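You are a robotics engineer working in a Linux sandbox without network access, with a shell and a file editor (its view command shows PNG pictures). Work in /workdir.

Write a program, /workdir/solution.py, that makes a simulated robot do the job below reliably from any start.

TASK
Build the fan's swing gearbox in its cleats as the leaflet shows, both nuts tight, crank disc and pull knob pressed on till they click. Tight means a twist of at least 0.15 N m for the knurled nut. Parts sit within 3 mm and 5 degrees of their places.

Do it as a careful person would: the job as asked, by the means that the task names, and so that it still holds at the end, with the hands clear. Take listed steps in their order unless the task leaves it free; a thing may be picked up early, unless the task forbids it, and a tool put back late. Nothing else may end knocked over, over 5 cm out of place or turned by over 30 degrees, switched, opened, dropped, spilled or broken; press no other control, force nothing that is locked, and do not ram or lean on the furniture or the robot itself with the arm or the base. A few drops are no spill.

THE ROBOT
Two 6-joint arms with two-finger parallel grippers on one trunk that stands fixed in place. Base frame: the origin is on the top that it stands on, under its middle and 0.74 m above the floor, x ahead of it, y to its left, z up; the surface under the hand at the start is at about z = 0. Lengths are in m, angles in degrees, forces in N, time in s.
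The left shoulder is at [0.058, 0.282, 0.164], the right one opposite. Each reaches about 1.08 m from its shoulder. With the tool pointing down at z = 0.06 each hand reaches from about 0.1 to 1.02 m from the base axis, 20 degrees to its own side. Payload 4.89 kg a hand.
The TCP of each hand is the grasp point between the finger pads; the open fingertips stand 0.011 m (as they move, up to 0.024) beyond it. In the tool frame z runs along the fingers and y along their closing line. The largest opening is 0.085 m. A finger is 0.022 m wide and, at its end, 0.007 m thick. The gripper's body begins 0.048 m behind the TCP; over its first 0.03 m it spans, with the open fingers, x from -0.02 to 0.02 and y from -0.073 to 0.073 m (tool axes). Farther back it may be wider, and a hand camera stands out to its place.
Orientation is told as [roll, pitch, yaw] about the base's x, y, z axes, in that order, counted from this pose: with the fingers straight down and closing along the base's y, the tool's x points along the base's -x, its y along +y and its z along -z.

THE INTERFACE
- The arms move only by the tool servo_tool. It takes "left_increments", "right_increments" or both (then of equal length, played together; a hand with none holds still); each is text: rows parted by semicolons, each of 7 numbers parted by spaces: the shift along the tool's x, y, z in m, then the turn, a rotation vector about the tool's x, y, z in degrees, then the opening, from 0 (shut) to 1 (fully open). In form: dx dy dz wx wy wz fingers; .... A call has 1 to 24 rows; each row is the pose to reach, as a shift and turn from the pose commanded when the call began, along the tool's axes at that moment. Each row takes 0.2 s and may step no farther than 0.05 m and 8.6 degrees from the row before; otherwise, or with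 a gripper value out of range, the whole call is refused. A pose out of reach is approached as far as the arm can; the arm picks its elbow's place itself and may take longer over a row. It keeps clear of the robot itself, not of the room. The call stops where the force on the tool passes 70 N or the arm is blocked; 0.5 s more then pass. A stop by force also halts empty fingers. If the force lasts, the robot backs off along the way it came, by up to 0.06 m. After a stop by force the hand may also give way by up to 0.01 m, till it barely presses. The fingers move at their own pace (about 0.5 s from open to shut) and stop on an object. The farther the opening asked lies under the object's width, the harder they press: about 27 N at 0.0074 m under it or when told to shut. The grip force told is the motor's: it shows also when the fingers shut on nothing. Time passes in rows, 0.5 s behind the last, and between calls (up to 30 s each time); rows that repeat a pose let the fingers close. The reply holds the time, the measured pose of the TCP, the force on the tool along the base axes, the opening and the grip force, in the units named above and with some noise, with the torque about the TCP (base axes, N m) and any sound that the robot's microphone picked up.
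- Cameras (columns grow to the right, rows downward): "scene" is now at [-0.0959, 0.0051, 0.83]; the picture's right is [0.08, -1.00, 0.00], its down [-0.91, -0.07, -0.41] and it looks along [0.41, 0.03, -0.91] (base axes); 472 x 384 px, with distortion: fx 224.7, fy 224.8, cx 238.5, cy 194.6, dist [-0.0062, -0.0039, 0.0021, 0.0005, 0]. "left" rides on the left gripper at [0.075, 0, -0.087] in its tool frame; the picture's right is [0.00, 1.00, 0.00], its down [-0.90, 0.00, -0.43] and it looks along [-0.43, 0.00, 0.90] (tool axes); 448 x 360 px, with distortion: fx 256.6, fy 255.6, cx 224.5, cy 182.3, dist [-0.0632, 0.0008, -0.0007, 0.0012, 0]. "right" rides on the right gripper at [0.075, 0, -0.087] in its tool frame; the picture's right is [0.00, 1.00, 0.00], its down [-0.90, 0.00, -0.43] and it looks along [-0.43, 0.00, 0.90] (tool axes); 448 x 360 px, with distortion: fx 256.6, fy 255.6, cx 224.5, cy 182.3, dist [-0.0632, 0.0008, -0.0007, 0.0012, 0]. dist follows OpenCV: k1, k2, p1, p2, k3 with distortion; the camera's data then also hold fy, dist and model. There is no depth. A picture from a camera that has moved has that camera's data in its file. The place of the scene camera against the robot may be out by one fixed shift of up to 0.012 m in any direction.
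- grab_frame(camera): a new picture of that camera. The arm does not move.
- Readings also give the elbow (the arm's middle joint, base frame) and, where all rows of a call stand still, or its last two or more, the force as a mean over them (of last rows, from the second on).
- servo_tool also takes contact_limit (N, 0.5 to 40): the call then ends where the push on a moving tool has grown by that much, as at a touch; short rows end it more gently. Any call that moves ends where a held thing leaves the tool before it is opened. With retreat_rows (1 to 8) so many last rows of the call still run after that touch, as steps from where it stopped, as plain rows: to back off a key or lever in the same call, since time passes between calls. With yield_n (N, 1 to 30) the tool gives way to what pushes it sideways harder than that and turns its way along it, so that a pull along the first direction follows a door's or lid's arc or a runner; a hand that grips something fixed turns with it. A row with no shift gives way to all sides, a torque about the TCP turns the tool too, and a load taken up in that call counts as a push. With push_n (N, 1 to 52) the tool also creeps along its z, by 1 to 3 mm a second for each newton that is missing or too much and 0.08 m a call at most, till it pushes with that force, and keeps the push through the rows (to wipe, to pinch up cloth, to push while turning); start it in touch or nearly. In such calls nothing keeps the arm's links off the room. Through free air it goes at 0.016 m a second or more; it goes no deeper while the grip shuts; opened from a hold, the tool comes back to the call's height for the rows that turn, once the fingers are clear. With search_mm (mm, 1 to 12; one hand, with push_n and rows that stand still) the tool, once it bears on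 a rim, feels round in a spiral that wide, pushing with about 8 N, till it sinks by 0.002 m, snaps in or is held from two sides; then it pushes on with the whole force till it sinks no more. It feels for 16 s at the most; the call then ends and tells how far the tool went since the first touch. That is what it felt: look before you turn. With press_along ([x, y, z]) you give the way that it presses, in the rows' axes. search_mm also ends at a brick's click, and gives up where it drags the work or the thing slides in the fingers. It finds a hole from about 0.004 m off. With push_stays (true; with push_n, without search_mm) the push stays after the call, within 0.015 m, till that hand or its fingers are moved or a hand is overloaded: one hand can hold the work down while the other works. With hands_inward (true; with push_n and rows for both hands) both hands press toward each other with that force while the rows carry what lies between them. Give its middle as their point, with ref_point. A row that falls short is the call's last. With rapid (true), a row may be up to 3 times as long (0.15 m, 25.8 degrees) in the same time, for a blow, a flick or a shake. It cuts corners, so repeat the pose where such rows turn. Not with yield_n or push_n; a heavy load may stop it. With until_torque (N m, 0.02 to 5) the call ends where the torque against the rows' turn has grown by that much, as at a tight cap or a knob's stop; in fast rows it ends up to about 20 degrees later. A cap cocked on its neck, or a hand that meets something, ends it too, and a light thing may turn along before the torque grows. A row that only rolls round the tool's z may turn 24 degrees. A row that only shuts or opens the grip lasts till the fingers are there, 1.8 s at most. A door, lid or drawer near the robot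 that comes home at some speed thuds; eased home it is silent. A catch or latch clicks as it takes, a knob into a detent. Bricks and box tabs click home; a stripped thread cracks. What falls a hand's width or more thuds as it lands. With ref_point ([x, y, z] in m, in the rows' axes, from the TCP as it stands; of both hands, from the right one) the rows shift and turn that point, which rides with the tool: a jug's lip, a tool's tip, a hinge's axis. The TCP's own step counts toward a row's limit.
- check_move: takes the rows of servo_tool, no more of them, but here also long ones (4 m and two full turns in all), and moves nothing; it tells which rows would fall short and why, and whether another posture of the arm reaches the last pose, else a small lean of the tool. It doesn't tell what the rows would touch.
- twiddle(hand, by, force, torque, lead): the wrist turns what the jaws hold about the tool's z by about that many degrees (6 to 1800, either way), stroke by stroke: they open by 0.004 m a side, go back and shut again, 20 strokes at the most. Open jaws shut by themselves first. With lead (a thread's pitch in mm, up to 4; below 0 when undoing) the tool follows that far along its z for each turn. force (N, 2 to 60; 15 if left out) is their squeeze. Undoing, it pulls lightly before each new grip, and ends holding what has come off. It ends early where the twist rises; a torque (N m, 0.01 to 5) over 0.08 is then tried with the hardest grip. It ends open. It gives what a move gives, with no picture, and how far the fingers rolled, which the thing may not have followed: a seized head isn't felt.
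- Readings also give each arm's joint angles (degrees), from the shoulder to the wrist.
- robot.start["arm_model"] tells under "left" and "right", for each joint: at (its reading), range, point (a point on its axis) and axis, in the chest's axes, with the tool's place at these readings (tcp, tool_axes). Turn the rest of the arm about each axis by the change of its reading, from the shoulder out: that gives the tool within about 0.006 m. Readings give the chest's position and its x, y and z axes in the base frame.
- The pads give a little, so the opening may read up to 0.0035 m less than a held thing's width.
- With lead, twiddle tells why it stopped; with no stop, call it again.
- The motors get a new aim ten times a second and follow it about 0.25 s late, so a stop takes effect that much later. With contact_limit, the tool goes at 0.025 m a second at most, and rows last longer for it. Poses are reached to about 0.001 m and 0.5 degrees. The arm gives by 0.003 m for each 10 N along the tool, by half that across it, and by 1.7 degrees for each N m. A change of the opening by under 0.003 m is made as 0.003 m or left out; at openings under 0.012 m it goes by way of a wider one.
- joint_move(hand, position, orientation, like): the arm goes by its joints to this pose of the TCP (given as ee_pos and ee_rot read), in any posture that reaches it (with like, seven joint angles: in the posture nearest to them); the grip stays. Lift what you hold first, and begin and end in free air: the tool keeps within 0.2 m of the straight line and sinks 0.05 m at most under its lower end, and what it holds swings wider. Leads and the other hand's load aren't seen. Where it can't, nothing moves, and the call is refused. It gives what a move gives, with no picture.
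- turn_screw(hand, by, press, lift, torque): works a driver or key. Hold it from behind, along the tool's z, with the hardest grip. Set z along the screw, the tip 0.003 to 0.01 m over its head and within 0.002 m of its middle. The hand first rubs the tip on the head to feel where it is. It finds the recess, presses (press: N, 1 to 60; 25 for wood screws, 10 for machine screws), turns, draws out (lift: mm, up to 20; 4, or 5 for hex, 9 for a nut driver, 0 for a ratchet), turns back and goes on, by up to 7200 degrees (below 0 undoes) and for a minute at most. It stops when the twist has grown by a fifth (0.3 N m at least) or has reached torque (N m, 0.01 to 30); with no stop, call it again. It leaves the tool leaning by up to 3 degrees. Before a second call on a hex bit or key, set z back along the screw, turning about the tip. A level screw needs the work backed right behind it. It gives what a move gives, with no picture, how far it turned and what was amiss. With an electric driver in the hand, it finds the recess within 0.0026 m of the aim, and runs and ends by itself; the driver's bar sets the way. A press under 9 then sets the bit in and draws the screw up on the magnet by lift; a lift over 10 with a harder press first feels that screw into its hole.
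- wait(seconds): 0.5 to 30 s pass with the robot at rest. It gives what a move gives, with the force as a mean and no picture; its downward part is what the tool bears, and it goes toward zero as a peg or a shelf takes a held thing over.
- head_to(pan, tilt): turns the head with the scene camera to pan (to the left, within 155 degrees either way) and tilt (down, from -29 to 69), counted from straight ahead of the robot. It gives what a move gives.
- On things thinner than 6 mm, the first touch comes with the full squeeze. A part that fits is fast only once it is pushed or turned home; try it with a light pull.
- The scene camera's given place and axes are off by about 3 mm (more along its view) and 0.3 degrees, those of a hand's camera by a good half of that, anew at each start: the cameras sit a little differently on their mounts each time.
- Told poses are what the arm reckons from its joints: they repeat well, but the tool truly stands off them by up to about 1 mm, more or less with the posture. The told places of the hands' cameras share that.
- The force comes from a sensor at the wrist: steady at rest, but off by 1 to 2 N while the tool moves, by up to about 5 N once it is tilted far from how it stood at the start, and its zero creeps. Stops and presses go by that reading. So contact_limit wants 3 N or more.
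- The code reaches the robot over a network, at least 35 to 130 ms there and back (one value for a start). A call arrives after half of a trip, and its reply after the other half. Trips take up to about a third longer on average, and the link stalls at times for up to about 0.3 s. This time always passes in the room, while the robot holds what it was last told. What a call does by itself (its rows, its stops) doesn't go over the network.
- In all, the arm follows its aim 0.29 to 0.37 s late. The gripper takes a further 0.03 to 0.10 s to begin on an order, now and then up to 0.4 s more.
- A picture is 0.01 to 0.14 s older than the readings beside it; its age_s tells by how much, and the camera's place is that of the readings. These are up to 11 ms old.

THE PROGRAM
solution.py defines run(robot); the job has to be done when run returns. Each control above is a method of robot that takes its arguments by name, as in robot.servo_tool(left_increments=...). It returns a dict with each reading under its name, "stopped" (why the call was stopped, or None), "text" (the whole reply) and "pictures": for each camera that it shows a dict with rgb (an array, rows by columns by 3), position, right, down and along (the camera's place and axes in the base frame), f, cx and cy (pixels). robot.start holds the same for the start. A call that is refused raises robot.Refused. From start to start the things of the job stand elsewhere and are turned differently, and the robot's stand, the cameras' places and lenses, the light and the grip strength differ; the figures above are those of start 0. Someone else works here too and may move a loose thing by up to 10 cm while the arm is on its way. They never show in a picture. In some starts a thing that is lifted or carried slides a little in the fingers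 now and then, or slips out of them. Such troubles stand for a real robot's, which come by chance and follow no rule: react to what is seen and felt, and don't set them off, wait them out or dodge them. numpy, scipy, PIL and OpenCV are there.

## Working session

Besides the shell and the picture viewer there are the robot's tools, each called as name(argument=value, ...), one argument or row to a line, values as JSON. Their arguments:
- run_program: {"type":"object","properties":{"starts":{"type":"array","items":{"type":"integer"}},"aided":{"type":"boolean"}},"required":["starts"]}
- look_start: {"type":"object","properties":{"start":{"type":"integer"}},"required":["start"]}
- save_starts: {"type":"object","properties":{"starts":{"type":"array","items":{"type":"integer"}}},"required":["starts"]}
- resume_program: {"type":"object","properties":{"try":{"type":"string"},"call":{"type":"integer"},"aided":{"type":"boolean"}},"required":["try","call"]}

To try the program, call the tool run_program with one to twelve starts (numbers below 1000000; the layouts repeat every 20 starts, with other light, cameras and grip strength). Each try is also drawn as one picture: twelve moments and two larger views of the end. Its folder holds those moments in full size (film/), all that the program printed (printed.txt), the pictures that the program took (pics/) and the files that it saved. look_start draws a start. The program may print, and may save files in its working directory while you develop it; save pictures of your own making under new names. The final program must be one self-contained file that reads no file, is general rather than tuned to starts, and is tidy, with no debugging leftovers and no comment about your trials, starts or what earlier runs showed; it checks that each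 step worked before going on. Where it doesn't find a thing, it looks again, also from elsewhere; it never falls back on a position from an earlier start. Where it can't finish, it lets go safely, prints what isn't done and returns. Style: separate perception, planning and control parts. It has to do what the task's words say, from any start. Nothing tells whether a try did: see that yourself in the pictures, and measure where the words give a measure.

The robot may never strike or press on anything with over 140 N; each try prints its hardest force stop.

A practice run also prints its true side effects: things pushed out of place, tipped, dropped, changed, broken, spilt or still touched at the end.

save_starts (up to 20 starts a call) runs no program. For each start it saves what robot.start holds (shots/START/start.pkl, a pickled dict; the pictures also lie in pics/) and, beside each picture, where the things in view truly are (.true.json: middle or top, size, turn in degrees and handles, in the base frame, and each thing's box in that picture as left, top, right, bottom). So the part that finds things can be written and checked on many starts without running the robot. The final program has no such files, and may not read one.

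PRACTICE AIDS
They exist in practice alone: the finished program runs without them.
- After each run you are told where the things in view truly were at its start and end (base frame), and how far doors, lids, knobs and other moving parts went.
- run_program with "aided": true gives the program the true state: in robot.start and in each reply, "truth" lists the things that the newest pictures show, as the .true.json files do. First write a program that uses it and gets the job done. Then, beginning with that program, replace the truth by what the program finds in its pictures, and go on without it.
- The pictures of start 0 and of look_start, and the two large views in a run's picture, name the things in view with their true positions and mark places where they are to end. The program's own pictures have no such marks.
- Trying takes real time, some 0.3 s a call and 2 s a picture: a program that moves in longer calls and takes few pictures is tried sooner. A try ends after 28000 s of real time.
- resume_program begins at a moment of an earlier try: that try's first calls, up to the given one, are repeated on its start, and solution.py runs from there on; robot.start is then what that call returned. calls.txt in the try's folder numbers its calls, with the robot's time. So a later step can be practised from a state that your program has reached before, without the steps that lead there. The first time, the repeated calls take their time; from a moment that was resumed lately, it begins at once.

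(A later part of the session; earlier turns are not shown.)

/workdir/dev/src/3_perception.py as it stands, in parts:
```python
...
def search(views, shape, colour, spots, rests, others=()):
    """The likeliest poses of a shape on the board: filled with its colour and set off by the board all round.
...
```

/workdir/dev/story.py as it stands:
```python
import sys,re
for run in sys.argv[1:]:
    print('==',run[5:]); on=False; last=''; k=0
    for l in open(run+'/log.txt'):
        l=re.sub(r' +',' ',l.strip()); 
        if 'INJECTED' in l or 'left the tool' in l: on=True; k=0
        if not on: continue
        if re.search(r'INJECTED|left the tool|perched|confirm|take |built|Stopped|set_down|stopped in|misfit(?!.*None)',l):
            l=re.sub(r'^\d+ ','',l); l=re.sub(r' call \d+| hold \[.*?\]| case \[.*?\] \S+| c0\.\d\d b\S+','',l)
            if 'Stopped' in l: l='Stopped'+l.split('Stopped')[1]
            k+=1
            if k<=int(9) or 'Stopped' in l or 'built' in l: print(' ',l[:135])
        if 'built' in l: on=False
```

run_program(
  starts=[2,3,5,6,7,8,9,10,11,12,14,15],
  aided=true,
)

```text
start 2: the program ran to its end; ended at 1597 s after 1015 calls; force stops 0; side effects: none; picture: runs/030_start2/film.png
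truly, at the start (base frame, m): worm shaft middle [0.227, 0.135, 0.039], turned -90.0 degrees; bearing block middle [0.207, 0.2, 0.03], turned -90.0 degrees; bearing block middle [0.262, 0.2, 0.03], turned -90.0 degrees; large crank gear middle [0.322, 0.14, 0.047], turned -90.0 degrees; pinion spindle middle [0.327, 0.21, 0.05], turned -90.0 degrees; worm wheel middle [0.217, 0.27, 0.032], turned -90.0 degrees; clutch ring middle [0.287, 0.27, 0.028], turned -90.0 degrees; gearbox cover middle [0.317, -0.135, 0.039], turned -90.0 degrees; knurled nut middle [0.207, -0.235, 0.031], turned -90.0 degrees; knurled nut middle [0.267, -0.235, 0.031], turned -90.0 degrees; crank disc middle [0.217, -0.11, 0.035], turned -90.0 degrees; pull knob middle [0.217, -0.17, 0.04], turned -90.0 degrees; leaflet middle [0.602, 0.016, 0.133], turned -90.0 degrees; blue job board middle [0.327, 0.015, 0.02], turned -90.0 degrees; gear case middle [0.242, 0.015, 0.05], turned -90.0 degrees
truly, at the end (base frame, m): worm shaft middle [0.242, 0.046, 0.044], turned -90.0 degrees; bearing block middle [0.222, 0.046, 0.053], turned 90.0 degrees; bearing block middle [0.26, 0.046, 0.053], turned -90.0 degrees; large crank gear middle [0.241, -0.003, 0.053], turned -85.0 degrees; pinion spindle middle [0.258, 0.093, 0.036], turned 179.0 degrees; worm wheel middle [0.217, 0.27, 0.032], turned -90.0 degrees; clutch ring middle [0.287, 0.27, 0.028], turned -90.0 degrees; gearbox cover middle [0.316, -0.136, 0.039], turned -89.0 degrees; knurled nut middle [0.207, -0.235, 0.031], turned -90.0 degrees; knurled nut middle [0.267, -0.235, 0.031], turned -90.0 degrees; crank disc middle [0.217, -0.11, 0.035], turned -90.0 degrees; pull knob middle [0.217, -0.17, 0.04], turned -90.0 degrees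; blue work shorts middle [0.49, -0.497, 0.004], its own corners (two of the hem, then the upper outer ends) [[0.254, -0.313, 0.002], [0.253, -0.324, 0.008], [0.731, -0.442, 0.007], [0.731, -0.438, -0.002]], the middle of its top edge [0.73, -0.637, 0.0], 53% lying open; leaflet middle [0.602, 0.016, 0.133], turned -90.0 degrees; blue job board middle [0.327, 0.015, 0.02], turned -90.0 degrees; gear case middle [0.242, 0.015, 0.05], turned -90.0 degrees
Stopped: the pinion spindle would not go on.
Not done: pinion spindle, worm wheel, clutch ring, cover, knurled nut, knurled nut, crank disc, pull knob.
 real 1949 cpu 459

start 3: the program ran to its end; ended at 1266 s after 850 calls; force stops 0; side effects: none; picture: runs/030_start3/film.png
truly, at the start (base frame, m): worm shaft middle [0.177, 0.135, 0.039], turned -90.0 degrees; bearing block middle [0.157, 0.2, 0.03], turned -90.0 degrees; bearing block middle [0.212, 0.2, 0.03], turned -90.0 degrees; large crank gear middle [0.272, 0.14, 0.047], turned -90.0 degrees; pinion spindle middle [0.277, 0.21, 0.05], turned -90.0 degrees; worm wheel middle [0.167, 0.27, 0.032], turned -90.0 degrees; clutch ring middle [0.237, 0.27, 0.028], turned -90.0 degrees; gearbox cover middle [0.267, -0.135, 0.039], turned -90.0 degrees; knurled nut middle [0.157, -0.235, 0.031], turned -90.0 degrees; knurled nut middle [0.217, -0.235, 0.031], turned -90.0 degrees; crank disc middle [0.167, -0.11, 0.035], turned -90.0 degrees; pull knob middle [0.167, -0.17, 0.04], turned -90.0 degrees; leaflet middle [0.547, 0.015, 0.133], turned -90.0 degrees; blue job board middle [0.277, 0.015, 0.02], turned -90.0 degrees
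truly, at the end (base frame, m): worm shaft middle [0.192, 0.046, 0.044], turned -90.0 degrees; bearing block middle [0.173, 0.046, 0.053], turned -90.0 degrees; bearing block middle [0.211, 0.046, 0.053], turned 90.0 degrees; large crank gear middle [0.192, -0.003, 0.053], turned 25.0 degrees; pinion spindle middle [0.178, 0.064, 0.041], turned -110.0 degrees; worm wheel middle [0.167, 0.27, 0.032], turned -90.0 degrees; clutch ring middle [0.237, 0.27, 0.028], turned -90.0 degrees; gearbox cover middle [0.267, -0.135, 0.039], turned -90.0 degrees; knurled nut middle [0.157, -0.235, 0.031], turned -90.0 degrees; knurled nut middle [0.217, -0.235, 0.031], turned -90.0 degrees; crank disc middle [0.167, -0.11, 0.035], turned -90.0 degrees; pull knob middle [0.167, -0.17, 0.04], turned -90.0 degrees; blue work shorts middle [0.44, -0.497, 0.004], its own corners (two of the hem, then the upper outer ends) [[0.204, -0.313, 0.002], [0.203, -0.324, 0.008], [0.681, -0.442, 0.007], [0.681, -0.438, -0.002]], the middle of its top edge [0.68, -0.637, 0.0], 53% lying open; leaflet middle [0.547, 0.015, 0.133], turned -90.0 degrees; blue job board middle [0.277, 0.015, 0.02], turned -90.0 degrees
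Stopped: the pinion spindle would not go on.
Not done: pinion spindle, worm wheel, clutch ring, cover, knurled nut, knurled nut, crank disc, pull knob.
 real 1665 cpu 331

start 5: the program ran to its end; ended at 1145 s after 1278 calls; force stops 0; side effects: none; picture: runs/030_start5/film.png
truly, at the start (base frame, m): worm shaft middle [0.177, 0.135, 0.039], turned -90.0 degrees; bearing block middle [0.157, 0.2, 0.03], turned -90.0 degrees; bearing block middle [0.212, 0.2, 0.03], turned -90.0 degrees; large crank gear middle [0.272, 0.14, 0.047], turned -90.0 degrees; pinion spindle middle [0.277, 0.21, 0.05], turned -90.0 degrees; clutch ring middle [0.237, 0.27, 0.028], turned -90.0 degrees; gearbox cover middle [0.267, -0.135, 0.039], turned -90.0 degrees; knurled nut middle [0.157, -0.235, 0.031], turned -90.0 degrees; knurled nut middle [0.217, -0.235, 0.031], turned -90.0 degrees; crank disc middle [0.167, -0.11, 0.035], turned -90.0 degrees; pull knob middle [0.167, -0.17, 0.04], turned -90.0 degrees; leaflet middle [0.547, 0.015, 0.133], turned -90.0 degrees; blue job board middle [0.277, 0.015, 0.02], turned -90.0 degrees
truly, at the end (base frame, m): worm shaft middle [0.192, 0.046, 0.044], turned -90.0 degrees; bearing block middle [0.173, 0.046, 0.053], turned -90.0 degrees; bearing block middle [0.211, 0.046, 0.053], turned -90.0 degrees; large crank gear middle [0.192, -0.003, 0.053], turned -83.0 degrees; pinion spindle middle [0.192, 0.024, 0.055], turned -104.0 degrees; worm wheel middle [0.191, 0.024, 0.047], turned -59.0 degrees; clutch ring middle [0.193, 0.042, 0.054], turned -92.0 degrees; gearbox cover middle [0.267, -0.135, 0.039], turned -90.0 degrees; knurled nut middle [0.157, -0.235, 0.031], turned -90.0 degrees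; knurled nut middle [0.217, -0.235, 0.031], turned -90.0 degrees; crank disc middle [0.167, -0.11, 0.035], turned -90.0 degrees; pull knob middle [0.167, -0.17, 0.04], turned -90.0 degrees; blue work shorts middle [0.44, -0.496, 0.004], its own corners (two of the hem, then the upper outer ends) [[0.204, -0.313, 0.002], [0.203, -0.324, 0.008], [0.681, -0.442, 0.007], [0.681, -0.438, -0.002]], the middle of its top edge [0.681, -0.637, 0.0], 53% lying open; leaflet middle [0.547, 0.015, 0.133], turned -90.0 degrees; blue job board middle [0.277, 0.015, 0.02], turned -90.0 degrees
Stopped: the clutch ring cannot be taken where it lies.
Not done: clutch ring, cover, knurled nut, knurled nut, crank disc, pull knob.
 real 1493 cpu 224

start 6: the program ran to its end; ended at 776 s after 526 calls; force stops 0; side effects: none; picture: runs/030_start6/film.png
truly, at the start (base frame, m): worm shaft middle [0.227, 0.085, 0.039], turned -90.0 degrees; bearing block middle [0.207, 0.15, 0.03], turned -90.0 degrees; bearing block middle [0.262, 0.15, 0.03], turned -90.0 degrees; large crank gear middle [0.322, 0.09, 0.047], turned -90.0 degrees; pinion spindle middle [0.327, 0.16, 0.05], turned -90.0 degrees; worm wheel middle [0.217, 0.22, 0.032], turned -90.0 degrees; clutch ring middle [0.287, 0.22, 0.028], turned -90.0 degrees; gearbox cover middle [0.317, -0.185, 0.039], turned -90.0 degrees; knurled nut middle [0.207, -0.285, 0.031], turned -90.0 degrees; knurled nut middle [0.267, -0.285, 0.031], turned -90.0 degrees; crank disc middle [0.217, -0.16, 0.035], turned -90.0 degrees; pull knob middle [0.217, -0.22, 0.04], turned -90.0 degrees; leaflet middle [0.597, -0.035, 0.133], turned -90.0 degrees; blue job board middle [0.327, -0.035, 0.02], turned -90.0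 degrees; gear case middle [0.242, -0.035, 0.05], turned -90.0 degrees
truly, at the end (base frame, m): worm shaft middle [0.242, -0.004, 0.044], turned -90.0 degrees; bearing block middle [0.223, -0.004, 0.053], turned -90.0 degrees; bearing block middle [0.261, -0.004, 0.053], turned -90.0 degrees; large crank gear middle [0.242, -0.053, 0.053], turned 38.0 degrees; pinion spindle middle [0.116, 0.042, 0.005], turned 65.0 degrees; worm wheel middle [0.217, 0.22, 0.032], turned -90.0 degrees; clutch ring middle [0.287, 0.22, 0.028], turned -90.0 degrees; gearbox cover middle [0.317, -0.185, 0.039], turned -90.0 degrees; knurled nut middle [0.207, -0.285, 0.031], turned -90.0 degrees; knurled nut middle [0.267, -0.285, 0.031], turned -90.0 degrees; crank disc middle [0.217, -0.16, 0.035], turned -90.0 degrees; pull knob middle [0.217, -0.22, 0.04], turned -90.0 degrees; blue work shorts middle [0.49, -0.547, 0.004], its own corners (two of the hem, then the upper outer ends) [[0.254, -0.363, 0.002], [0.253, -0.374, 0.008], [0.731, -0.492, 0.007], [0.731, -0.488, -0.002]], the middle of its top edge [0.73, -0.687, 0.0], 53% lying open; leaflet middle [0.597, -0.035, 0.133], turned -90.0 degrees; blue job board middle [0.327, -0.035, 0.02], turned -90.0 degrees; gear case middle [0.242, -0.035, 0.05], turned -90.0 degrees
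Stopped: the pinion spindle cannot be taken where it lies.
Not done: pinion spindle, worm wheel, clutch ring, cover, knurled nut, knurled nut, crank disc, pull knob.
 real 976 cpu 177

start 7: the program ran to its end; ended at 890 s after 559 calls; force stops 0; side effects: none; picture: runs/030_start7/film.png
truly, at the start (base frame, m): worm shaft middle [0.227, 0.085, 0.039], turned -90.0 degrees; bearing block middle [0.207, 0.15, 0.03], turned -90.0 degrees; bearing block middle [0.262, 0.15, 0.03], turned -90.0 degrees; large crank gear middle [0.322, 0.09, 0.047], turned -90.0 degrees; pinion spindle middle [0.327, 0.16, 0.05], turned -90.0 degrees; worm wheel middle [0.217, 0.22, 0.032], turned -90.0 degrees; clutch ring middle [0.287, 0.22, 0.028], turned -90.0 degrees; gearbox cover middle [0.317, -0.185, 0.039], turned -90.0 degrees; knurled nut middle [0.207, -0.285, 0.031], turned -90.0 degrees; knurled nut middle [0.267, -0.285, 0.031], turned -90.0 degrees; crank disc middle [0.217, -0.16, 0.035], turned -90.0 degrees; pull knob middle [0.217, -0.22, 0.04], turned -90.0 degrees; leaflet middle [0.597, -0.035, 0.133], turned -90.0 degrees; blue job board middle [0.327, -0.035, 0.02], turned -90.0 degrees
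truly, at the end (base frame, m): worm shaft middle [0.241, -0.003, 0.044], turned -90.0 degrees; bearing block middle [0.222, -0.003, 0.053], turned -90.0 degrees; bearing block middle [0.26, -0.004, 0.053], turned -90.0 degrees; large crank gear middle [0.242, -0.053, 0.053], turned -90.0 degrees; pinion spindle middle [0.245, 0.01, 0.045], turned -52.0 degrees; worm wheel middle [0.217, 0.22, 0.032], turned -90.0 degrees; clutch ring middle [0.287, 0.22, 0.028], turned -90.0 degrees; gearbox cover middle [0.317, -0.185, 0.039], turned -90.0 degrees; knurled nut middle [0.207, -0.285, 0.031], turned -90.0 degrees; knurled nut middle [0.267, -0.285, 0.031], turned -90.0 degrees; crank disc middle [0.217, -0.16, 0.035], turned -90.0 degrees; pull knob middle [0.217, -0.22, 0.04], turned -90.0 degrees; blue work shorts middle [0.49, -0.547, 0.004], its own corners (two of the hem, then the upper outer ends) [[0.254, -0.363, 0.002], [0.253, -0.374, 0.008], [0.731, -0.492, 0.007], [0.731, -0.488, -0.002]], the middle of its top edge [0.73, -0.687, 0.0], 53% lying open; leaflet middle [0.597, -0.035, 0.133], turned -90.0 degrees; blue job board middle [0.327, -0.035, 0.02], turned -90.0 degrees; gear case middle [0.242, -0.035, 0.05], turned -90.0 degrees
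Stopped: the pinion spindle would not go on.
Not done: pinion spindle, worm wheel, clutch ring, cover, knurled nut, knurled nut, crank disc, pull knob.
 real 1238 cpu 273

start 8: the program ran to its end; ended at 2599 s after 1894 calls; force stops 0; side effects: none; picture: runs/030_start8/film.png
truly, at the start (base frame, m): worm shaft middle [0.227, 0.085, 0.039], turned -90.0 degrees; bearing block middle [0.207, 0.15, 0.03], turned -90.0 degrees; bearing block middle [0.262, 0.15, 0.03], turned -90.0 degrees; large crank gear middle [0.322, 0.09, 0.047], turned -90.0 degrees; pinion spindle middle [0.327, 0.16, 0.05], turned -90.0 degrees; worm wheel middle [0.217, 0.22, 0.032], turned -90.0 degrees; clutch ring middle [0.287, 0.22, 0.028], turned -90.0 degrees; gearbox cover middle [0.317, -0.185, 0.039], turned -90.0 degrees; knurled nut middle [0.207, -0.285, 0.031], turned -90.0 degrees; knurled nut middle [0.267, -0.285, 0.031], turned -90.0 degrees; crank disc middle [0.217, -0.16, 0.035], turned -90.0 degrees; pull knob middle [0.217, -0.22, 0.04], turned -90.0 degrees; leaflet middle [0.597, -0.035, 0.133], turned -90.0 degrees; blue job board middle [0.327, -0.035, 0.02], turned -90.0 degrees; gear case middle [0.242, -0.035, 0.05], turned -90.0 degrees
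truly, at the end (base frame, m): worm shaft middle [0.242, -0.004, 0.044], turned -89.0 degrees; pinion spindle middle [0.243, -0.025, 0.055], turned -89.0 degrees; gearbox cover middle [0.243, -0.036, 0.051], turned -90.0 degrees; knurled nut middle [0.242, 0.02, 0.072], turned -44.0 degrees; knurled nut middle [0.243, -0.09, 0.072], turned -123.0 degrees; crank disc middle [0.243, -0.053, 0.077], turned -92.0 degrees; pull knob middle [0.153, 0.036, 0.017], turned 130.0 degrees; blue work shorts middle [0.49, -0.547, 0.004], its own corners (two of the hem, then the upper outer ends) [[0.254, -0.363, 0.002], [0.253, -0.374, 0.008], [0.731, -0.492, 0.007], [0.731, -0.488, -0.002]], the middle of its top edge [0.73, -0.687, 0.0], 53% lying open; leaflet middle [0.597, -0.035, 0.133], turned -90.0 degrees; blue job board middle [0.327, -0.035, 0.02], turned -90.0 degrees; gear case middle [0.243, -0.035, 0.05], turned -90.0 degrees
Stopped: the pull knob was not found.
Not done: pull knob.
 real 3252 cpu 553

start 9: the program ran to its end; ended at 587 s after 435 calls; force stops 0; side effects: none; picture: runs/030_start9/film.png
truly, at the start (base frame, m): worm shaft middle [0.227, 0.085, 0.039], turned -90.0 degrees; bearing block middle [0.207, 0.15, 0.03], turned -90.0 degrees; bearing block middle [0.262, 0.15, 0.03], turned -90.0 degrees; large crank gear middle [0.322, 0.09, 0.047], turned -90.0 degrees; pinion spindle middle [0.327, 0.16, 0.05], turned -90.0 degrees; worm wheel middle [0.217, 0.22, 0.032], turned -90.0 degrees; clutch ring middle [0.287, 0.22, 0.028], turned -90.0 degrees; gearbox cover middle [0.317, -0.185, 0.039], turned -90.0 degrees; knurled nut middle [0.207, -0.285, 0.031], turned -90.0 degrees; knurled nut middle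 [0.267, -0.285, 0.031], turned -90.0 degrees; crank disc middle [0.217, -0.16, 0.035], turned -90.0 degrees; pull knob middle [0.217, -0.22, 0.04], turned -90.0 degrees; leaflet middle [0.597, -0.035, 0.133], turned -90.0 degrees; blue job board middle [0.327, -0.035, 0.02], turned -90.0 degrees; gear case middle [0.242, -0.035, 0.05], turned -90.0 degrees
truly, at the end (base frame, m): worm shaft middle [0.242, -0.003, 0.044], turned -90.0 degrees; bearing block middle [0.223, -0.003, 0.053], turned -90.0 degrees; bearing block middle [0.261, -0.003, 0.053], turned -90.0 degrees; large crank gear middle [0.242, -0.053, 0.053], turned -90.0 degrees; pinion spindle middle [0.242, -0.025, 0.055], turned -90.0 degrees; worm wheel middle [0.242, -0.025, 0.047], turned -90.0 degrees; clutch ring middle [0.242, 0.007, 0.046], turned -133.0 degrees; gearbox cover middle [0.317, -0.185, 0.039], turned -90.0 degrees; knurled nut middle [0.207, -0.285, 0.031], turned -90.0 degrees; knurled nut middle [0.267, -0.285, 0.031], turned -90.0 degrees; crank disc middle [0.217, -0.16, 0.035], turned -90.0 degrees; pull knob middle [0.217, -0.22, 0.04], turned -90.0 degrees; blue work shorts middle [0.49, -0.547, 0.004], its own corners (two of the hem, then the upper outer ends) [[0.254, -0.363, 0.002], [0.253, -0.374, 0.008], [0.731, -0.492, 0.007], [0.731, -0.488, -0.002]], the middle of its top edge [0.73, -0.687, 0.0], 53% lying open; leaflet middle [0.597, -0.035, 0.133], turned -90.0 degrees; blue job board middle [0.327, -0.035, 0.02], turned -90.0 degrees; gear case middle [0.242, -0.035, 0.05], turned -90.0 degrees
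Stopped: the clutch ring cannot be taken where it lies.
Not done: clutch ring, cover, knurled nut, knurled nut, crank disc, pull knob.
 real 745 cpu 78

start 10: the program ran to its end; ended at 1374 s after 950 calls; force stops 0; side effects: none; picture: runs/030_start10/film.png
truly, at the start (base frame, m): worm shaft middle [0.227, 0.085, 0.039], turned -90.0 degrees; bearing block middle [0.207, 0.15, 0.03], turned -90.0 degrees; bearing block middle [0.262, 0.15, 0.03], turned -90.0 degrees; large crank gear middle [0.322, 0.09, 0.047], turned -90.0 degrees; pinion spindle middle [0.327, 0.16, 0.05], turned -90.0 degrees; worm wheel middle [0.217, 0.22, 0.032], turned -90.0 degrees; clutch ring middle [0.287, 0.22, 0.028], turned -90.0 degrees; gearbox cover middle [0.317, -0.185, 0.039], turned -90.0 degrees; knurled nut middle [0.207, -0.285, 0.031], turned -90.0 degrees; knurled nut middle [0.267, -0.285, 0.031], turned -90.0 degrees; crank disc middle [0.217, -0.16, 0.035], turned -90.0 degrees; pull knob middle [0.217, -0.22, 0.04], turned -90.0 degrees; leaflet middle [0.597, -0.035, 0.133], turned -90.0 degrees; blue job board middle [0.327, -0.035, 0.02], turned -90.0 degrees; gear case middle [0.242, -0.035, 0.05], turned -90.0 degrees
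truly, at the end (base frame, m): worm shaft middle [0.241, -0.003, 0.044], turned -90.0 degrees; bearing block middle [0.222, -0.003, 0.053], turned -90.0 degrees; bearing block middle [0.26, -0.004, 0.053], turned -90.0 degrees; large crank gear middle [0.242, -0.053, 0.053], turned -90.0 degrees; pinion spindle middle [0.242, -0.025, 0.055], turned -90.0 degrees; worm wheel middle [0.242, -0.025, 0.047], turned -90.0 degrees; clutch ring middle [0.242, -0.025, 0.058], turned -94.0 degrees; gearbox cover middle [0.242, -0.034, 0.051], turned -90.0 degrees; knurled nut middle [0.207, -0.285, 0.031], turned -90.0 degrees; knurled nut middle [0.324, -0.113, 0.031], turned -161.0 degrees; crank disc middle [0.217, -0.16, 0.035], turned -90.0 degrees; pull knob middle [0.217, -0.22, 0.04], turned -90.0 degrees; blue work shorts middle [0.49, -0.547, 0.004], its own corners (two of the hem, then the upper outer ends) [[0.254, -0.363, 0.002], [0.253, -0.374, 0.008], [0.731, -0.492, 0.007], [0.731, -0.488, -0.002]], the middle of its top edge [0.73, -0.687, 0.0], 53% lying open; leaflet middle [0.597, -0.035, 0.133], turned -90.0 degrees; blue job board middle [0.327, -0.035, 0.02], turned -90.0 degrees; gear case middle [0.242, -0.035, 0.05], turned -90.0 degrees
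Stopped: the knurled nut would not go on.
Not done: knurled nut, knurled nut, crank disc, pull knob.
 real 1781 cpu 329

start 11: the program ran to its end; ended at 883 s after 614 calls; force stops 0; side effects: none; picture: runs/030_start11/film.png
truly, at the start (base frame, m): worm shaft middle [0.227, 0.085, 0.039], turned -90.0 degrees; bearing block middle [0.207, 0.15, 0.03], turned -90.0 degrees; bearing block middle [0.262, 0.15, 0.03], turned -90.0 degrees; large crank gear middle [0.322, 0.09, 0.047], turned -90.0 degrees; pinion spindle middle [0.327, 0.16, 0.05], turned -90.0 degrees; worm wheel middle [0.217, 0.22, 0.032], turned -90.0 degrees; clutch ring middle [0.287, 0.22, 0.028], turned -90.0 degrees; gearbox cover middle [0.317, -0.185, 0.039], turned -90.0 degrees; knurled nut middle [0.207, -0.285, 0.031], turned -90.0 degrees; knurled nut middle [0.267, -0.285, 0.031], turned -90.0 degrees; crank disc middle [0.217, -0.16, 0.035], turned -90.0 degrees; pull knob middle [0.217, -0.22, 0.04], turned -90.0 degrees; leaflet middle [0.597, -0.035, 0.133], turned -90.0 degrees; blue job board middle [0.327, -0.035, 0.02], turned -90.0 degrees; blue work shorts middle [0.49, -0.547, 0.004], its own corners (two of the hem, then the upper outer ends) [[0.254, -0.363, 0.002], [0.253, -0.374, 0.008], [0.731, -0.492, 0.007], [0.731, -0.488, -0.002]], the middle of its top edge [0.73, -0.687, 0.0], 53% lying open; gear case middle [0.242, -0.035, 0.05], turned -90.0 degrees
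truly, at the end (base frame, m): worm shaft middle [0.241, -0.004, 0.044], turned -90.0 degrees; bearing block middle [0.222, -0.003, 0.053], turned -90.0 degrees; bearing block middle [0.26, -0.003, 0.053], turned -89.0 degrees; large crank gear middle [0.242, -0.053, 0.053], turned -90.0 degrees; pinion spindle middle [0.242, -0.025, 0.055], turned -90.0 degrees; worm wheel middle [0.242, -0.025, 0.047], turned -90.0 degrees; clutch ring middle [0.241, -0.025, 0.058], turned -90.0 degrees; gearbox cover middle [0.242, -0.035, 0.051], turned -90.0 degrees; knurled nut middle [0.207, -0.285, 0.031], turned -90.0 degrees; knurled nut middle [0.242, -0.09, 0.072], turned -124.0 degrees; crank disc middle [0.217, -0.16, 0.035], turned -90.0 degrees; pull knob middle [0.217, -0.22, 0.04], turned -90.0 degrees; gear case middle [0.242, -0.035, 0.05], turned -90.0 degrees; blue job board middle [0.327, -0.035, 0.02], turned -90.0 degrees; leaflet middle [0.597, -0.035, 0.133], turned -90.0 degrees
Stopped: the case cannot be looked at.
Stopped: the right arm cannot get out of the way.
Not done: knurled nut, knurled nut, crank disc, pull knob.
 real 1242 cpu 74

start 12: the program ran to its end; ended at 1874 s after 1343 calls; force stops 0; side effects: none; picture: runs/030_start12/film.png
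truly, at the start (base frame, m): worm shaft middle [0.227, 0.085, 0.039], turned -90.0 degrees; bearing block middle [0.207, 0.15, 0.03], turned -90.0 degrees; bearing block middle [0.262, 0.15, 0.03], turned -90.0 degrees; large crank gear middle [0.322, 0.09, 0.047], turned -90.0 degrees; pinion spindle middle [0.327, 0.16, 0.05], turned -90.0 degrees; worm wheel middle [0.217, 0.22, 0.032], turned -90.0 degrees; clutch ring middle [0.287, 0.22, 0.028], turned -90.0 degrees; gearbox cover middle [0.317, -0.185, 0.039], turned -90.0 degrees; knurled nut middle [0.207, -0.285, 0.031], turned -90.0 degrees; knurled nut middle [0.267, -0.285, 0.031], turned -90.0 degrees; crank disc middle [0.217, -0.16, 0.035], turned -90.0 degrees; pull knob middle [0.217, -0.22, 0.04], turned -90.0 degrees; leaflet middle [0.597, -0.035, 0.133], turned -90.0 degrees; blue job board middle [0.327, -0.035, 0.02], turned -90.0 degrees; blue work shorts middle [0.49, -0.547, 0.004], its own corners (two of the hem, then the upper outer ends) [[0.254, -0.363, 0.002], [0.253, -0.374, 0.008], [0.731, -0.492, 0.007], [0.731, -0.488, -0.002]], the middle of its top edge [0.73, -0.687, 0.0], 53% lying open
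truly, at the end (base frame, m): worm shaft middle [0.241, -0.003, 0.044], turned -89.0 degrees; gearbox cover middle [0.243, -0.034, 0.051], turned -89.0 degrees; knurled nut middle [0.242, 0.02, 0.072], turned -122.0 degrees; knurled nut middle [0.242, -0.09, 0.072], turned -123.0 degrees; crank disc middle [0.242, -0.053, 0.077], turned -89.0 degrees; pull knob middle [0.229, -0.022, 0.074], turned -134.0 degrees; blue work shorts middle [0.49, -0.547, 0.004], its own corners (two of the hem, then the upper outer ends) [[0.254, -0.363, 0.002], [0.253, -0.374, 0.008], [0.731, -0.492, 0.007], [0.731, -0.488, -0.002]], the middle of its top edge [0.73, -0.687, 0.0], 53% lying open; leaflet middle [0.597, -0.035, 0.133], turned -90.0 degrees; blue job board middle [0.327, -0.035, 0.02], turned -90.0 degrees; gear case middle [0.242, -0.035, 0.05], turned -90.0 degrees
Stopped: the pull knob was not found.
Not done: pull knob.
 real 2321 cpu 326

start 14: the program ran to its end; ended at 1773 s after 1324 calls; force stops 0; side effects: none; picture: runs/030_start14/film.png
truly, at the start (base frame, m): worm shaft middle [0.227, 0.085, 0.039], turned -90.0 degrees; bearing block middle [0.207, 0.15, 0.03], turned -90.0 degrees; bearing block middle [0.262, 0.15, 0.03], turned -90.0 degrees; large crank gear middle [0.322, 0.09, 0.047], turned -90.0 degrees; pinion spindle middle [0.327, 0.16, 0.05], turned -90.0 degrees; worm wheel middle [0.217, 0.22, 0.032], turned -90.0 degrees; clutch ring middle [0.287, 0.22, 0.028], turned -90.0 degrees; gearbox cover middle [0.317, -0.185, 0.039], turned -90.0 degrees; knurled nut middle [0.207, -0.285, 0.031], turned -90.0 degrees; knurled nut middle [0.267, -0.285, 0.031], turned -90.0 degrees; crank disc middle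 [0.217, -0.16, 0.035], turned -90.0 degrees; pull knob middle [0.217, -0.22, 0.04], turned -90.0 degrees; leaflet middle [0.597, -0.035, 0.133], turned -90.0 degrees
truly, at the end (base frame, m): worm shaft middle [0.242, -0.004, 0.044], turned -90.0 degrees; pinion spindle middle [0.242, -0.025, 0.055], turned -90.0 degrees; gearbox cover middle [0.242, -0.036, 0.051], turned -91.0 degrees; knurled nut middle [0.242, 0.02, 0.072], turned -124.0 degrees; knurled nut middle [0.242, -0.09, 0.072], turned -125.0 degrees; crank disc middle [0.241, -0.053, 0.077], turned -89.0 degrees; pull knob middle [0.242, -0.025, 0.086], turned -162.0 degrees; blue work shorts middle [0.49, -0.547, 0.004], its own corners (two of the hem, then the upper outer ends) [[0.254, -0.363, 0.002], [0.253, -0.374, 0.008], [0.731, -0.492, 0.007], [0.731, -0.488, -0.002]], the middle of its top edge [0.73, -0.687, 0.0], 53% lying open; leaflet middle [0.597, -0.035, 0.133], turned -90.0 degrees; blue job board middle [0.327, -0.035, 0.02], turned -90.0 degrees; gear case middle [0.242, -0.035, 0.05], turned -90.0 degrees
The gearbox is built.
 real 2273 cpu 210

start 15: the program ran to its end; ended at 1536 s after 1166 calls; force stops 0; side effects: none; picture: runs/030_start15/film.png
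truly, at the start (base frame, m): worm shaft middle [0.227, 0.085, 0.039], turned -90.0 degrees; bearing block middle [0.207, 0.15, 0.03], turned -90.0 degrees; bearing block middle [0.262, 0.15, 0.03], turned -90.0 degrees; large crank gear middle [0.322, 0.09, 0.047], turned -90.0 degrees; pinion spindle middle [0.327, 0.16, 0.05], turned -90.0 degrees; worm wheel middle [0.217, 0.22, 0.032], turned -90.0 degrees; clutch ring middle [0.287, 0.22, 0.028], turned -90.0 degrees; gearbox cover middle [0.317, -0.185, 0.039], turned -90.0 degrees; knurled nut middle [0.207, -0.285, 0.031], turned -90.0 degrees; knurled nut middle [0.267, -0.285, 0.031], turned -90.0 degrees; crank disc middle [0.217, -0.16, 0.035], turned -90.0 degrees; pull knob middle [0.217, -0.22, 0.04], turned -90.0 degrees; leaflet middle [0.597, -0.035, 0.133], turned -90.0 degrees; blue job board middle [0.327, -0.035, 0.02], turned -90.0 degrees
truly, at the end (base frame, m): worm shaft middle [0.243, -0.004, 0.044], turned -91.0 degrees; gearbox cover middle [0.242, -0.036, 0.051], turned -91.0 degrees; knurled nut middle [0.242, 0.02, 0.072], turned -122.0 degrees; knurled nut middle [0.242, -0.09, 0.072], turned -118.0 degrees; crank disc middle [0.242, -0.053, 0.077], turned -89.0 degrees; pull knob middle [0.242, -0.025, 0.086], turned -83.0 degrees; blue work shorts middle [0.49, -0.547, 0.004], its own corners (two of the hem, then the upper outer ends) [[0.254, -0.363, 0.002], [0.253, -0.374, 0.008], [0.731, -0.492, 0.007], [0.731, -0.488, -0.002]], the middle of its top edge [0.73, -0.687, 0.0], 53% lying open; leaflet middle [0.597, -0.035, 0.133], turned -90.0 degrees; blue job board middle [0.327, -0.035, 0.02], turned -90.0 degrees; gear case middle [0.242, -0.035, 0.05], turned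 -90.0 degrees
The gearbox is built.
 real 1927 cpu 120
```

```bash
cd /workdir; cp -r dev/src dev/src_v7; cat > dev/brief.py <<'E'
import sys,re
# one line per drop: how many takes it needed and the outcome
for run in sys.argv[1:]:
    out=[]; cur=None
    for l in open(run+'/log.txt'):
        m=re.search(r'v(\d+) INJECTED (\D+) ',l)
        if m or 'left the tool' in l:
            if cur is None: cur=[(m.group(2).split()[-1] if m else 'SLIP')+'@'+re.search(r'v(\d+)',l).group(1),'']
            else: cur[1]+='!'
        elif cur and ' take ' in l: cur[1]+='T' if 'take True' in l else 'f'
        elif cur and (' built ' in l or 'Stopped' in l): out.append('%s:%s %s'%(*cur,'ok' if ' built ' in l else 'STOP')); cur=None
    print(run[5:],' | '.join(out))
E
python dev/brief.py runs/030_*; tail -22 runs/030_start11/log.txt | cut -c1-230
```

```text
030_start10 cover@094:TT ok | nut@125:TTTTTTTTT STOP
030_start11 nut@104:T STOP
030_start12 nut@122:T ok | disc@151:T ok | knob@177: STOP
030_start14 disc@135:TTTT ok | knob@176:TTT ok
030_start15 knob@151:TTT ok
030_start2 shaft@024:TT ok | block@055:TT ok | block@086:TTTT ok | gear@127:TT ok | spindle@158:fffffffff STOP
030_start3 block@034:TT ok | block@065:TT ok | gear@096:TT ok | spindle@127:fffffffff STOP
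030_start5 block@044:TT ok | gear@075:TT ok | spindle@106:TT ok | wheel@142:T ok | ring@168: STOP
030_start6 gear@054:TTTT ok | spindle@095: STOP
030_start7 spindle@064:fffffffff STOP
030_start8 wheel@074:T ok | ring@100:TT ok | cover@134:TT ok | nut@165:TT ok | nut@204:TTT ok | disc@243:TTT ok | knob@295: STOP
030_start9 ring@084: STOP
 561 v104 INJECTED knurled nut 59 of 197
 561 v104 lower False call 472
 564 v104 put_aside None call 475
 574 v107 misfit knurled nut None case [ 0.2 -0.1] -0.2  TRUE [246, -126] z24 yaw -90 tilt 0
 585 v111 misfit knurled nut None case [0.1 0.6] -0.1  TRUE [246, -126] z24 yaw -90 tilt 0
 596 v115   perched knurled nut [ 246.6 -124.9   31.1] tilt 5 yaw -4 e0.80 m2.13 merit 2.51 1 True  TRUE [246, -126] z24 yaw -90 tilt 0
 596 v115 discover {'nut8': [246, -125]} gone []
 628 v118   perched knurled nut [ 246.7 -125.3   30.3] tilt 1 yaw -104 e0.81 m2.19 merit 2.59 1 True  TRUE [246, -126] z24 yaw -90 tilt 0
 628 v118 confirm knurled nut 3 [ 246.4 -125.3   24.3] yaw 0.0 tilt 0.0 e0.81 c0.84 b0.87 TRUE [246, -126] z24 yaw -90 tilt 0
 662 v120   load d [-0.3 -0.  -0. ] [-0.1  0.   0. ] e0.49 est [ 247.  -125.5   24.3] yaw 0.0 tilt 0.2  TRUE [246, -126] z24 yaw -91 tilt 2
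 665 v120 take True knurled nut yaw -90 -> -90 lean 0 -> 0 hold [ 0.   0.  27.8] grip 22.7/8 sp 12 cost 3.4 w 23.0 call 532
 665 v121   slid True 0.25 m0.43 est [ 246.8 -125.7   51.5] yaw 0.0 tilt 0.2  TRUE [246, -126] z51 yaw -91 tilt 2
 667 v122   slid True 0.25 m0.47 est [243.7 -90.   87. ] yaw 0.0 tilt 0.2  TRUE [243, -90] z87 yaw -91 tilt 2
 676 v122   descend False foot [55.3 -0.7 46.6] F [ 0.2 -0.7  2.7]
 689 v125 misfit knurled nut [-0.4 -0.8  4.8] 0.7deg e0.78 c0.82 case [0.6 0.9] -0.2  TRUE [242, -90] z71 yaw -91 tilt 0
 762 v125    >> twiddle 564 ['fingers rolled: 1010.0']
 830 v125    >> twiddle 568 ['fingers rolled: 1010.0']
 871 v125    >> twiddle 572 ['fingers rolled: 156.0', 'stopped: the twist at the wrist rose to the torque asked for']
 882 v125 worm shaft, bearing block, bearing block, large crank gear, pinion spindle, worm wheel, clutch ring, cover, Stopped: the case cannot be looked at.
Stopped: the right arm cannot get out of the way.
Not done: knurled nut, knurled nut, crank disc, pull knob.
```

```bash
cd /workdir; sed -n '558,600p' runs/030_start11/calls.txt | tr '\n' ';'; echo; python dev/story.py runs/030_start10 | tail -12; grep -A60 "INJECTED knurled" runs/030_start10/log.txt | grep "take\|confirm\|misfit\|slid\|lower" | sed -n '4,24p' | cut -c1-200
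```

```text
558 691.4 s check_move;559 694.1 s servo_tool;560 696.6 s servo_tool;561 697.7 s servo_tool;562 698.8 s servo_tool;563 699.9 s servo_tool;564 761.7 s twiddle;565 762.8 s servo_tool;566 764.3 s servo_tool;567 769.0 s servo_tool;568 830.3 s twiddle;569 831.8 s servo_tool;570 833.5 s servo_tool;571 838.2 s servo_tool;572 871.4 s twiddle;573 872.9 s servo_tool;574 876.8 s servo_tool;575 877.9 s servo_tool;576 879.4 s servo_tool;577 880.3 s servo_tool;578 881.6 s servo_tool;579 881.7 s check_move;580 881.7 s check_move;581 881.8 s check_move;582 881.8 s check_move;583 881.8 s check_move;584 881.9 s check_move;585 881.9 s check_move;586 882.0 s check_move;587 882.0 s check_move;588 882.0 s check_move;589 882.1 s check_move;590 882.1 s check_move;591 882.2 s check_move;592 882.2 s check_move;593 882.3 s check_move;594 882.3 s check_move;595 882.4 s check_move;596 882.4 s check_move;597 882.4 s check_move;598 882.5 s check_move;599 882.5 s check_move;600 882.6 s check_move;
  v120 misfit cover [-0.5 0.1 0.9] 0.4deg e0.76 c0.74 TRUE [242, -35] z36 yaw -89 tilt 0
  v120 built cover
  v125 INJECTED knurled nut 4 of 198
  v136 perched knurled nut [ 239. -123.2 26.8] tilt 2 yaw 9 e0.79 m2.12 merit 2.47 1 False TRUE [239, -124] z24 yaw 123 tilt 180
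  v139 perched knurled nut [ 239. -123.6 30.5] tilt 175 yaw -59 e0.86 m2.23 merit 2.59 1 True TRUE [239, -124] z24 yaw 123 tilt 180
  v139 confirm knurled nut 3 [ 239. -123.6 37. ] yaw -135.0 tilt 180.0 e0.83 TRUE [239, -124] z24 yaw 123 tilt 180
  v141 take True knurled nut yaw 90 -> -45 lean 0 -> 0 grip 22.7/8 sp 12 cost 2.3 w 22.4
  v144 perched knurled nut [ 325.5 -112.1 30.3] tilt 178 yaw 109 e0.83 m2.19 merit 2.55 1 False TRUE [325, -113] z24 yaw -12 tilt 180
  v144 confirm knurled nut 3 [ 325.5 -112.2 37. ] yaw -45.0 tilt 180.0 e0.83 TRUE [325, -113] z24 yaw -12 tilt 180
  v146 take True knurled nut yaw -0 -> 135 lean 0 -> 0 grip 22.7/8 sp 12 cost 0.0 w 22.4
  v149 perched knurled nut [ 325.8 -112.5 30.8] tilt 175 yaw -2 e0.86 m2.21 merit 2.58 1 False TRUE [326, -113] z24 yaw 123 tilt 180
  Stopped: the knurled nut would not go on.
 773 v139 confirm knurled nut 3 [ 239.  -123.6   37. ] yaw -135.0 tilt 180.0 e0.83 c0.74 b0.79 TRUE [239, -124] z24 yaw 123 tilt 180
 839 v141 take True knurled nut yaw 90 -> -45 lean 0 -> 0 hold [-4.  0. 12.] grip 22.7/8 sp 12 cost 2.3 w 22.4 call 633
 863 v144 confirm knurled nut 3 [ 325.5 -112.2   37. ] yaw -45.0 tilt 180.0 e0.83 c0.75 b1.00 TRUE [325, -113] z24 yaw -12 tilt 180
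 907 v146 take True knurled nut yaw -0 -> 135 lean 0 -> 0 hold [ 0.  0. 12.] grip 22.7/8 sp 12 cost 0.0 w 22.4 call 669
 933 v149 confirm knurled nut 3 [ 325.9 -112.5   37. ] yaw -45.0 tilt 180.0 e0.84 c0.76 b1.00 TRUE [326, -113] z24 yaw 123 tilt 180
 974 v151 take True knurled nut yaw -15 -> 120 lean 0 -> 0 hold [ 0.  0. 12.] grip 22.7/8 sp 12 cost 0.2 w 22.8 call 710
1000 v154 confirm knurled nut 3 [ 326.2 -112.8   37. ] yaw -75.0 tilt 180.0 e0.85 c0.73 b1.00 TRUE [326, -113] z24 yaw -102 tilt 180
1036 v156 take True knurled nut yaw -45 -> 120 lean 0 -> 0 hold [ 0.  0. 12.] grip 22.7/8 sp 12 cost 0.5 w 22.4 call 752
1062 v159 confirm knurled nut 3 [ 325.7 -112.1   37. ] yaw -120.0 tilt 180.0 e0.82 c0.73 b0.99 TRUE [325, -113] z24 yaw 64 tilt 180
1101 v161 take True knurled nut yaw -0 -> -140 lean 0 -> 0 hold [ 0.  0. 12.] grip 22.7/8 sp 12 cost 0.0 w 22.8 call 786
1127 v164 confirm knurled nut 3 [ 325.7 -112.8   37. ] yaw -60.0 tilt 180.0 e0.85 c0.72 b1.00 TRUE [325, -113] z24 yaw -77 tilt 180
1168 v166 take True knurled nut yaw -0 -> 140 lean 0 -> 0 hold [ 0.  0. 12.] grip 22.7/8 sp 12 cost 0.0 w 22.8 call 826
1194 v169 confirm knurled nut 3 [ 325.7 -112.7   37. ] yaw -135.0 tilt 180.0 e0.83 c0.74 b1.00 TRUE [325, -113] z24 yaw 63 tilt 180
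1231 v171 take True knurled nut yaw 0 -> -135 lean 0 -> 0 hold [ 0.  0. 12.] grip 22.7/8 sp 12 cost 0.0 w 22.8 call 859
1257 v174 confirm knurled nut 3 [ 325.6 -112.5   37. ] yaw -120.0 tilt 180.0 e0.83 c0.72 b1.00 TRUE [325, -113] z24 yaw -71 tilt 180
1293 v176 take True knurled nut yaw 30 -> -120 lean 0 -> 0 hold [ 0.  0. 12.] grip 22.7/8 sp 12 cost 0.3 w 22.4 call 903
1319 v179 confirm knurled nut 3 [ 325.9 -112.7   37. ] yaw 30.0 tilt 180.0 e0.84 c0.72 b1.00 TRUE [325, -113] z24 yaw 139 tilt 180
1358 v181 take True knurled nut yaw -0 -> 60 lean 0 -> 0 hold [ 0.  0. 12.] grip 22.7/8 sp 12 cost 0.0 w 22.8 call 941
```

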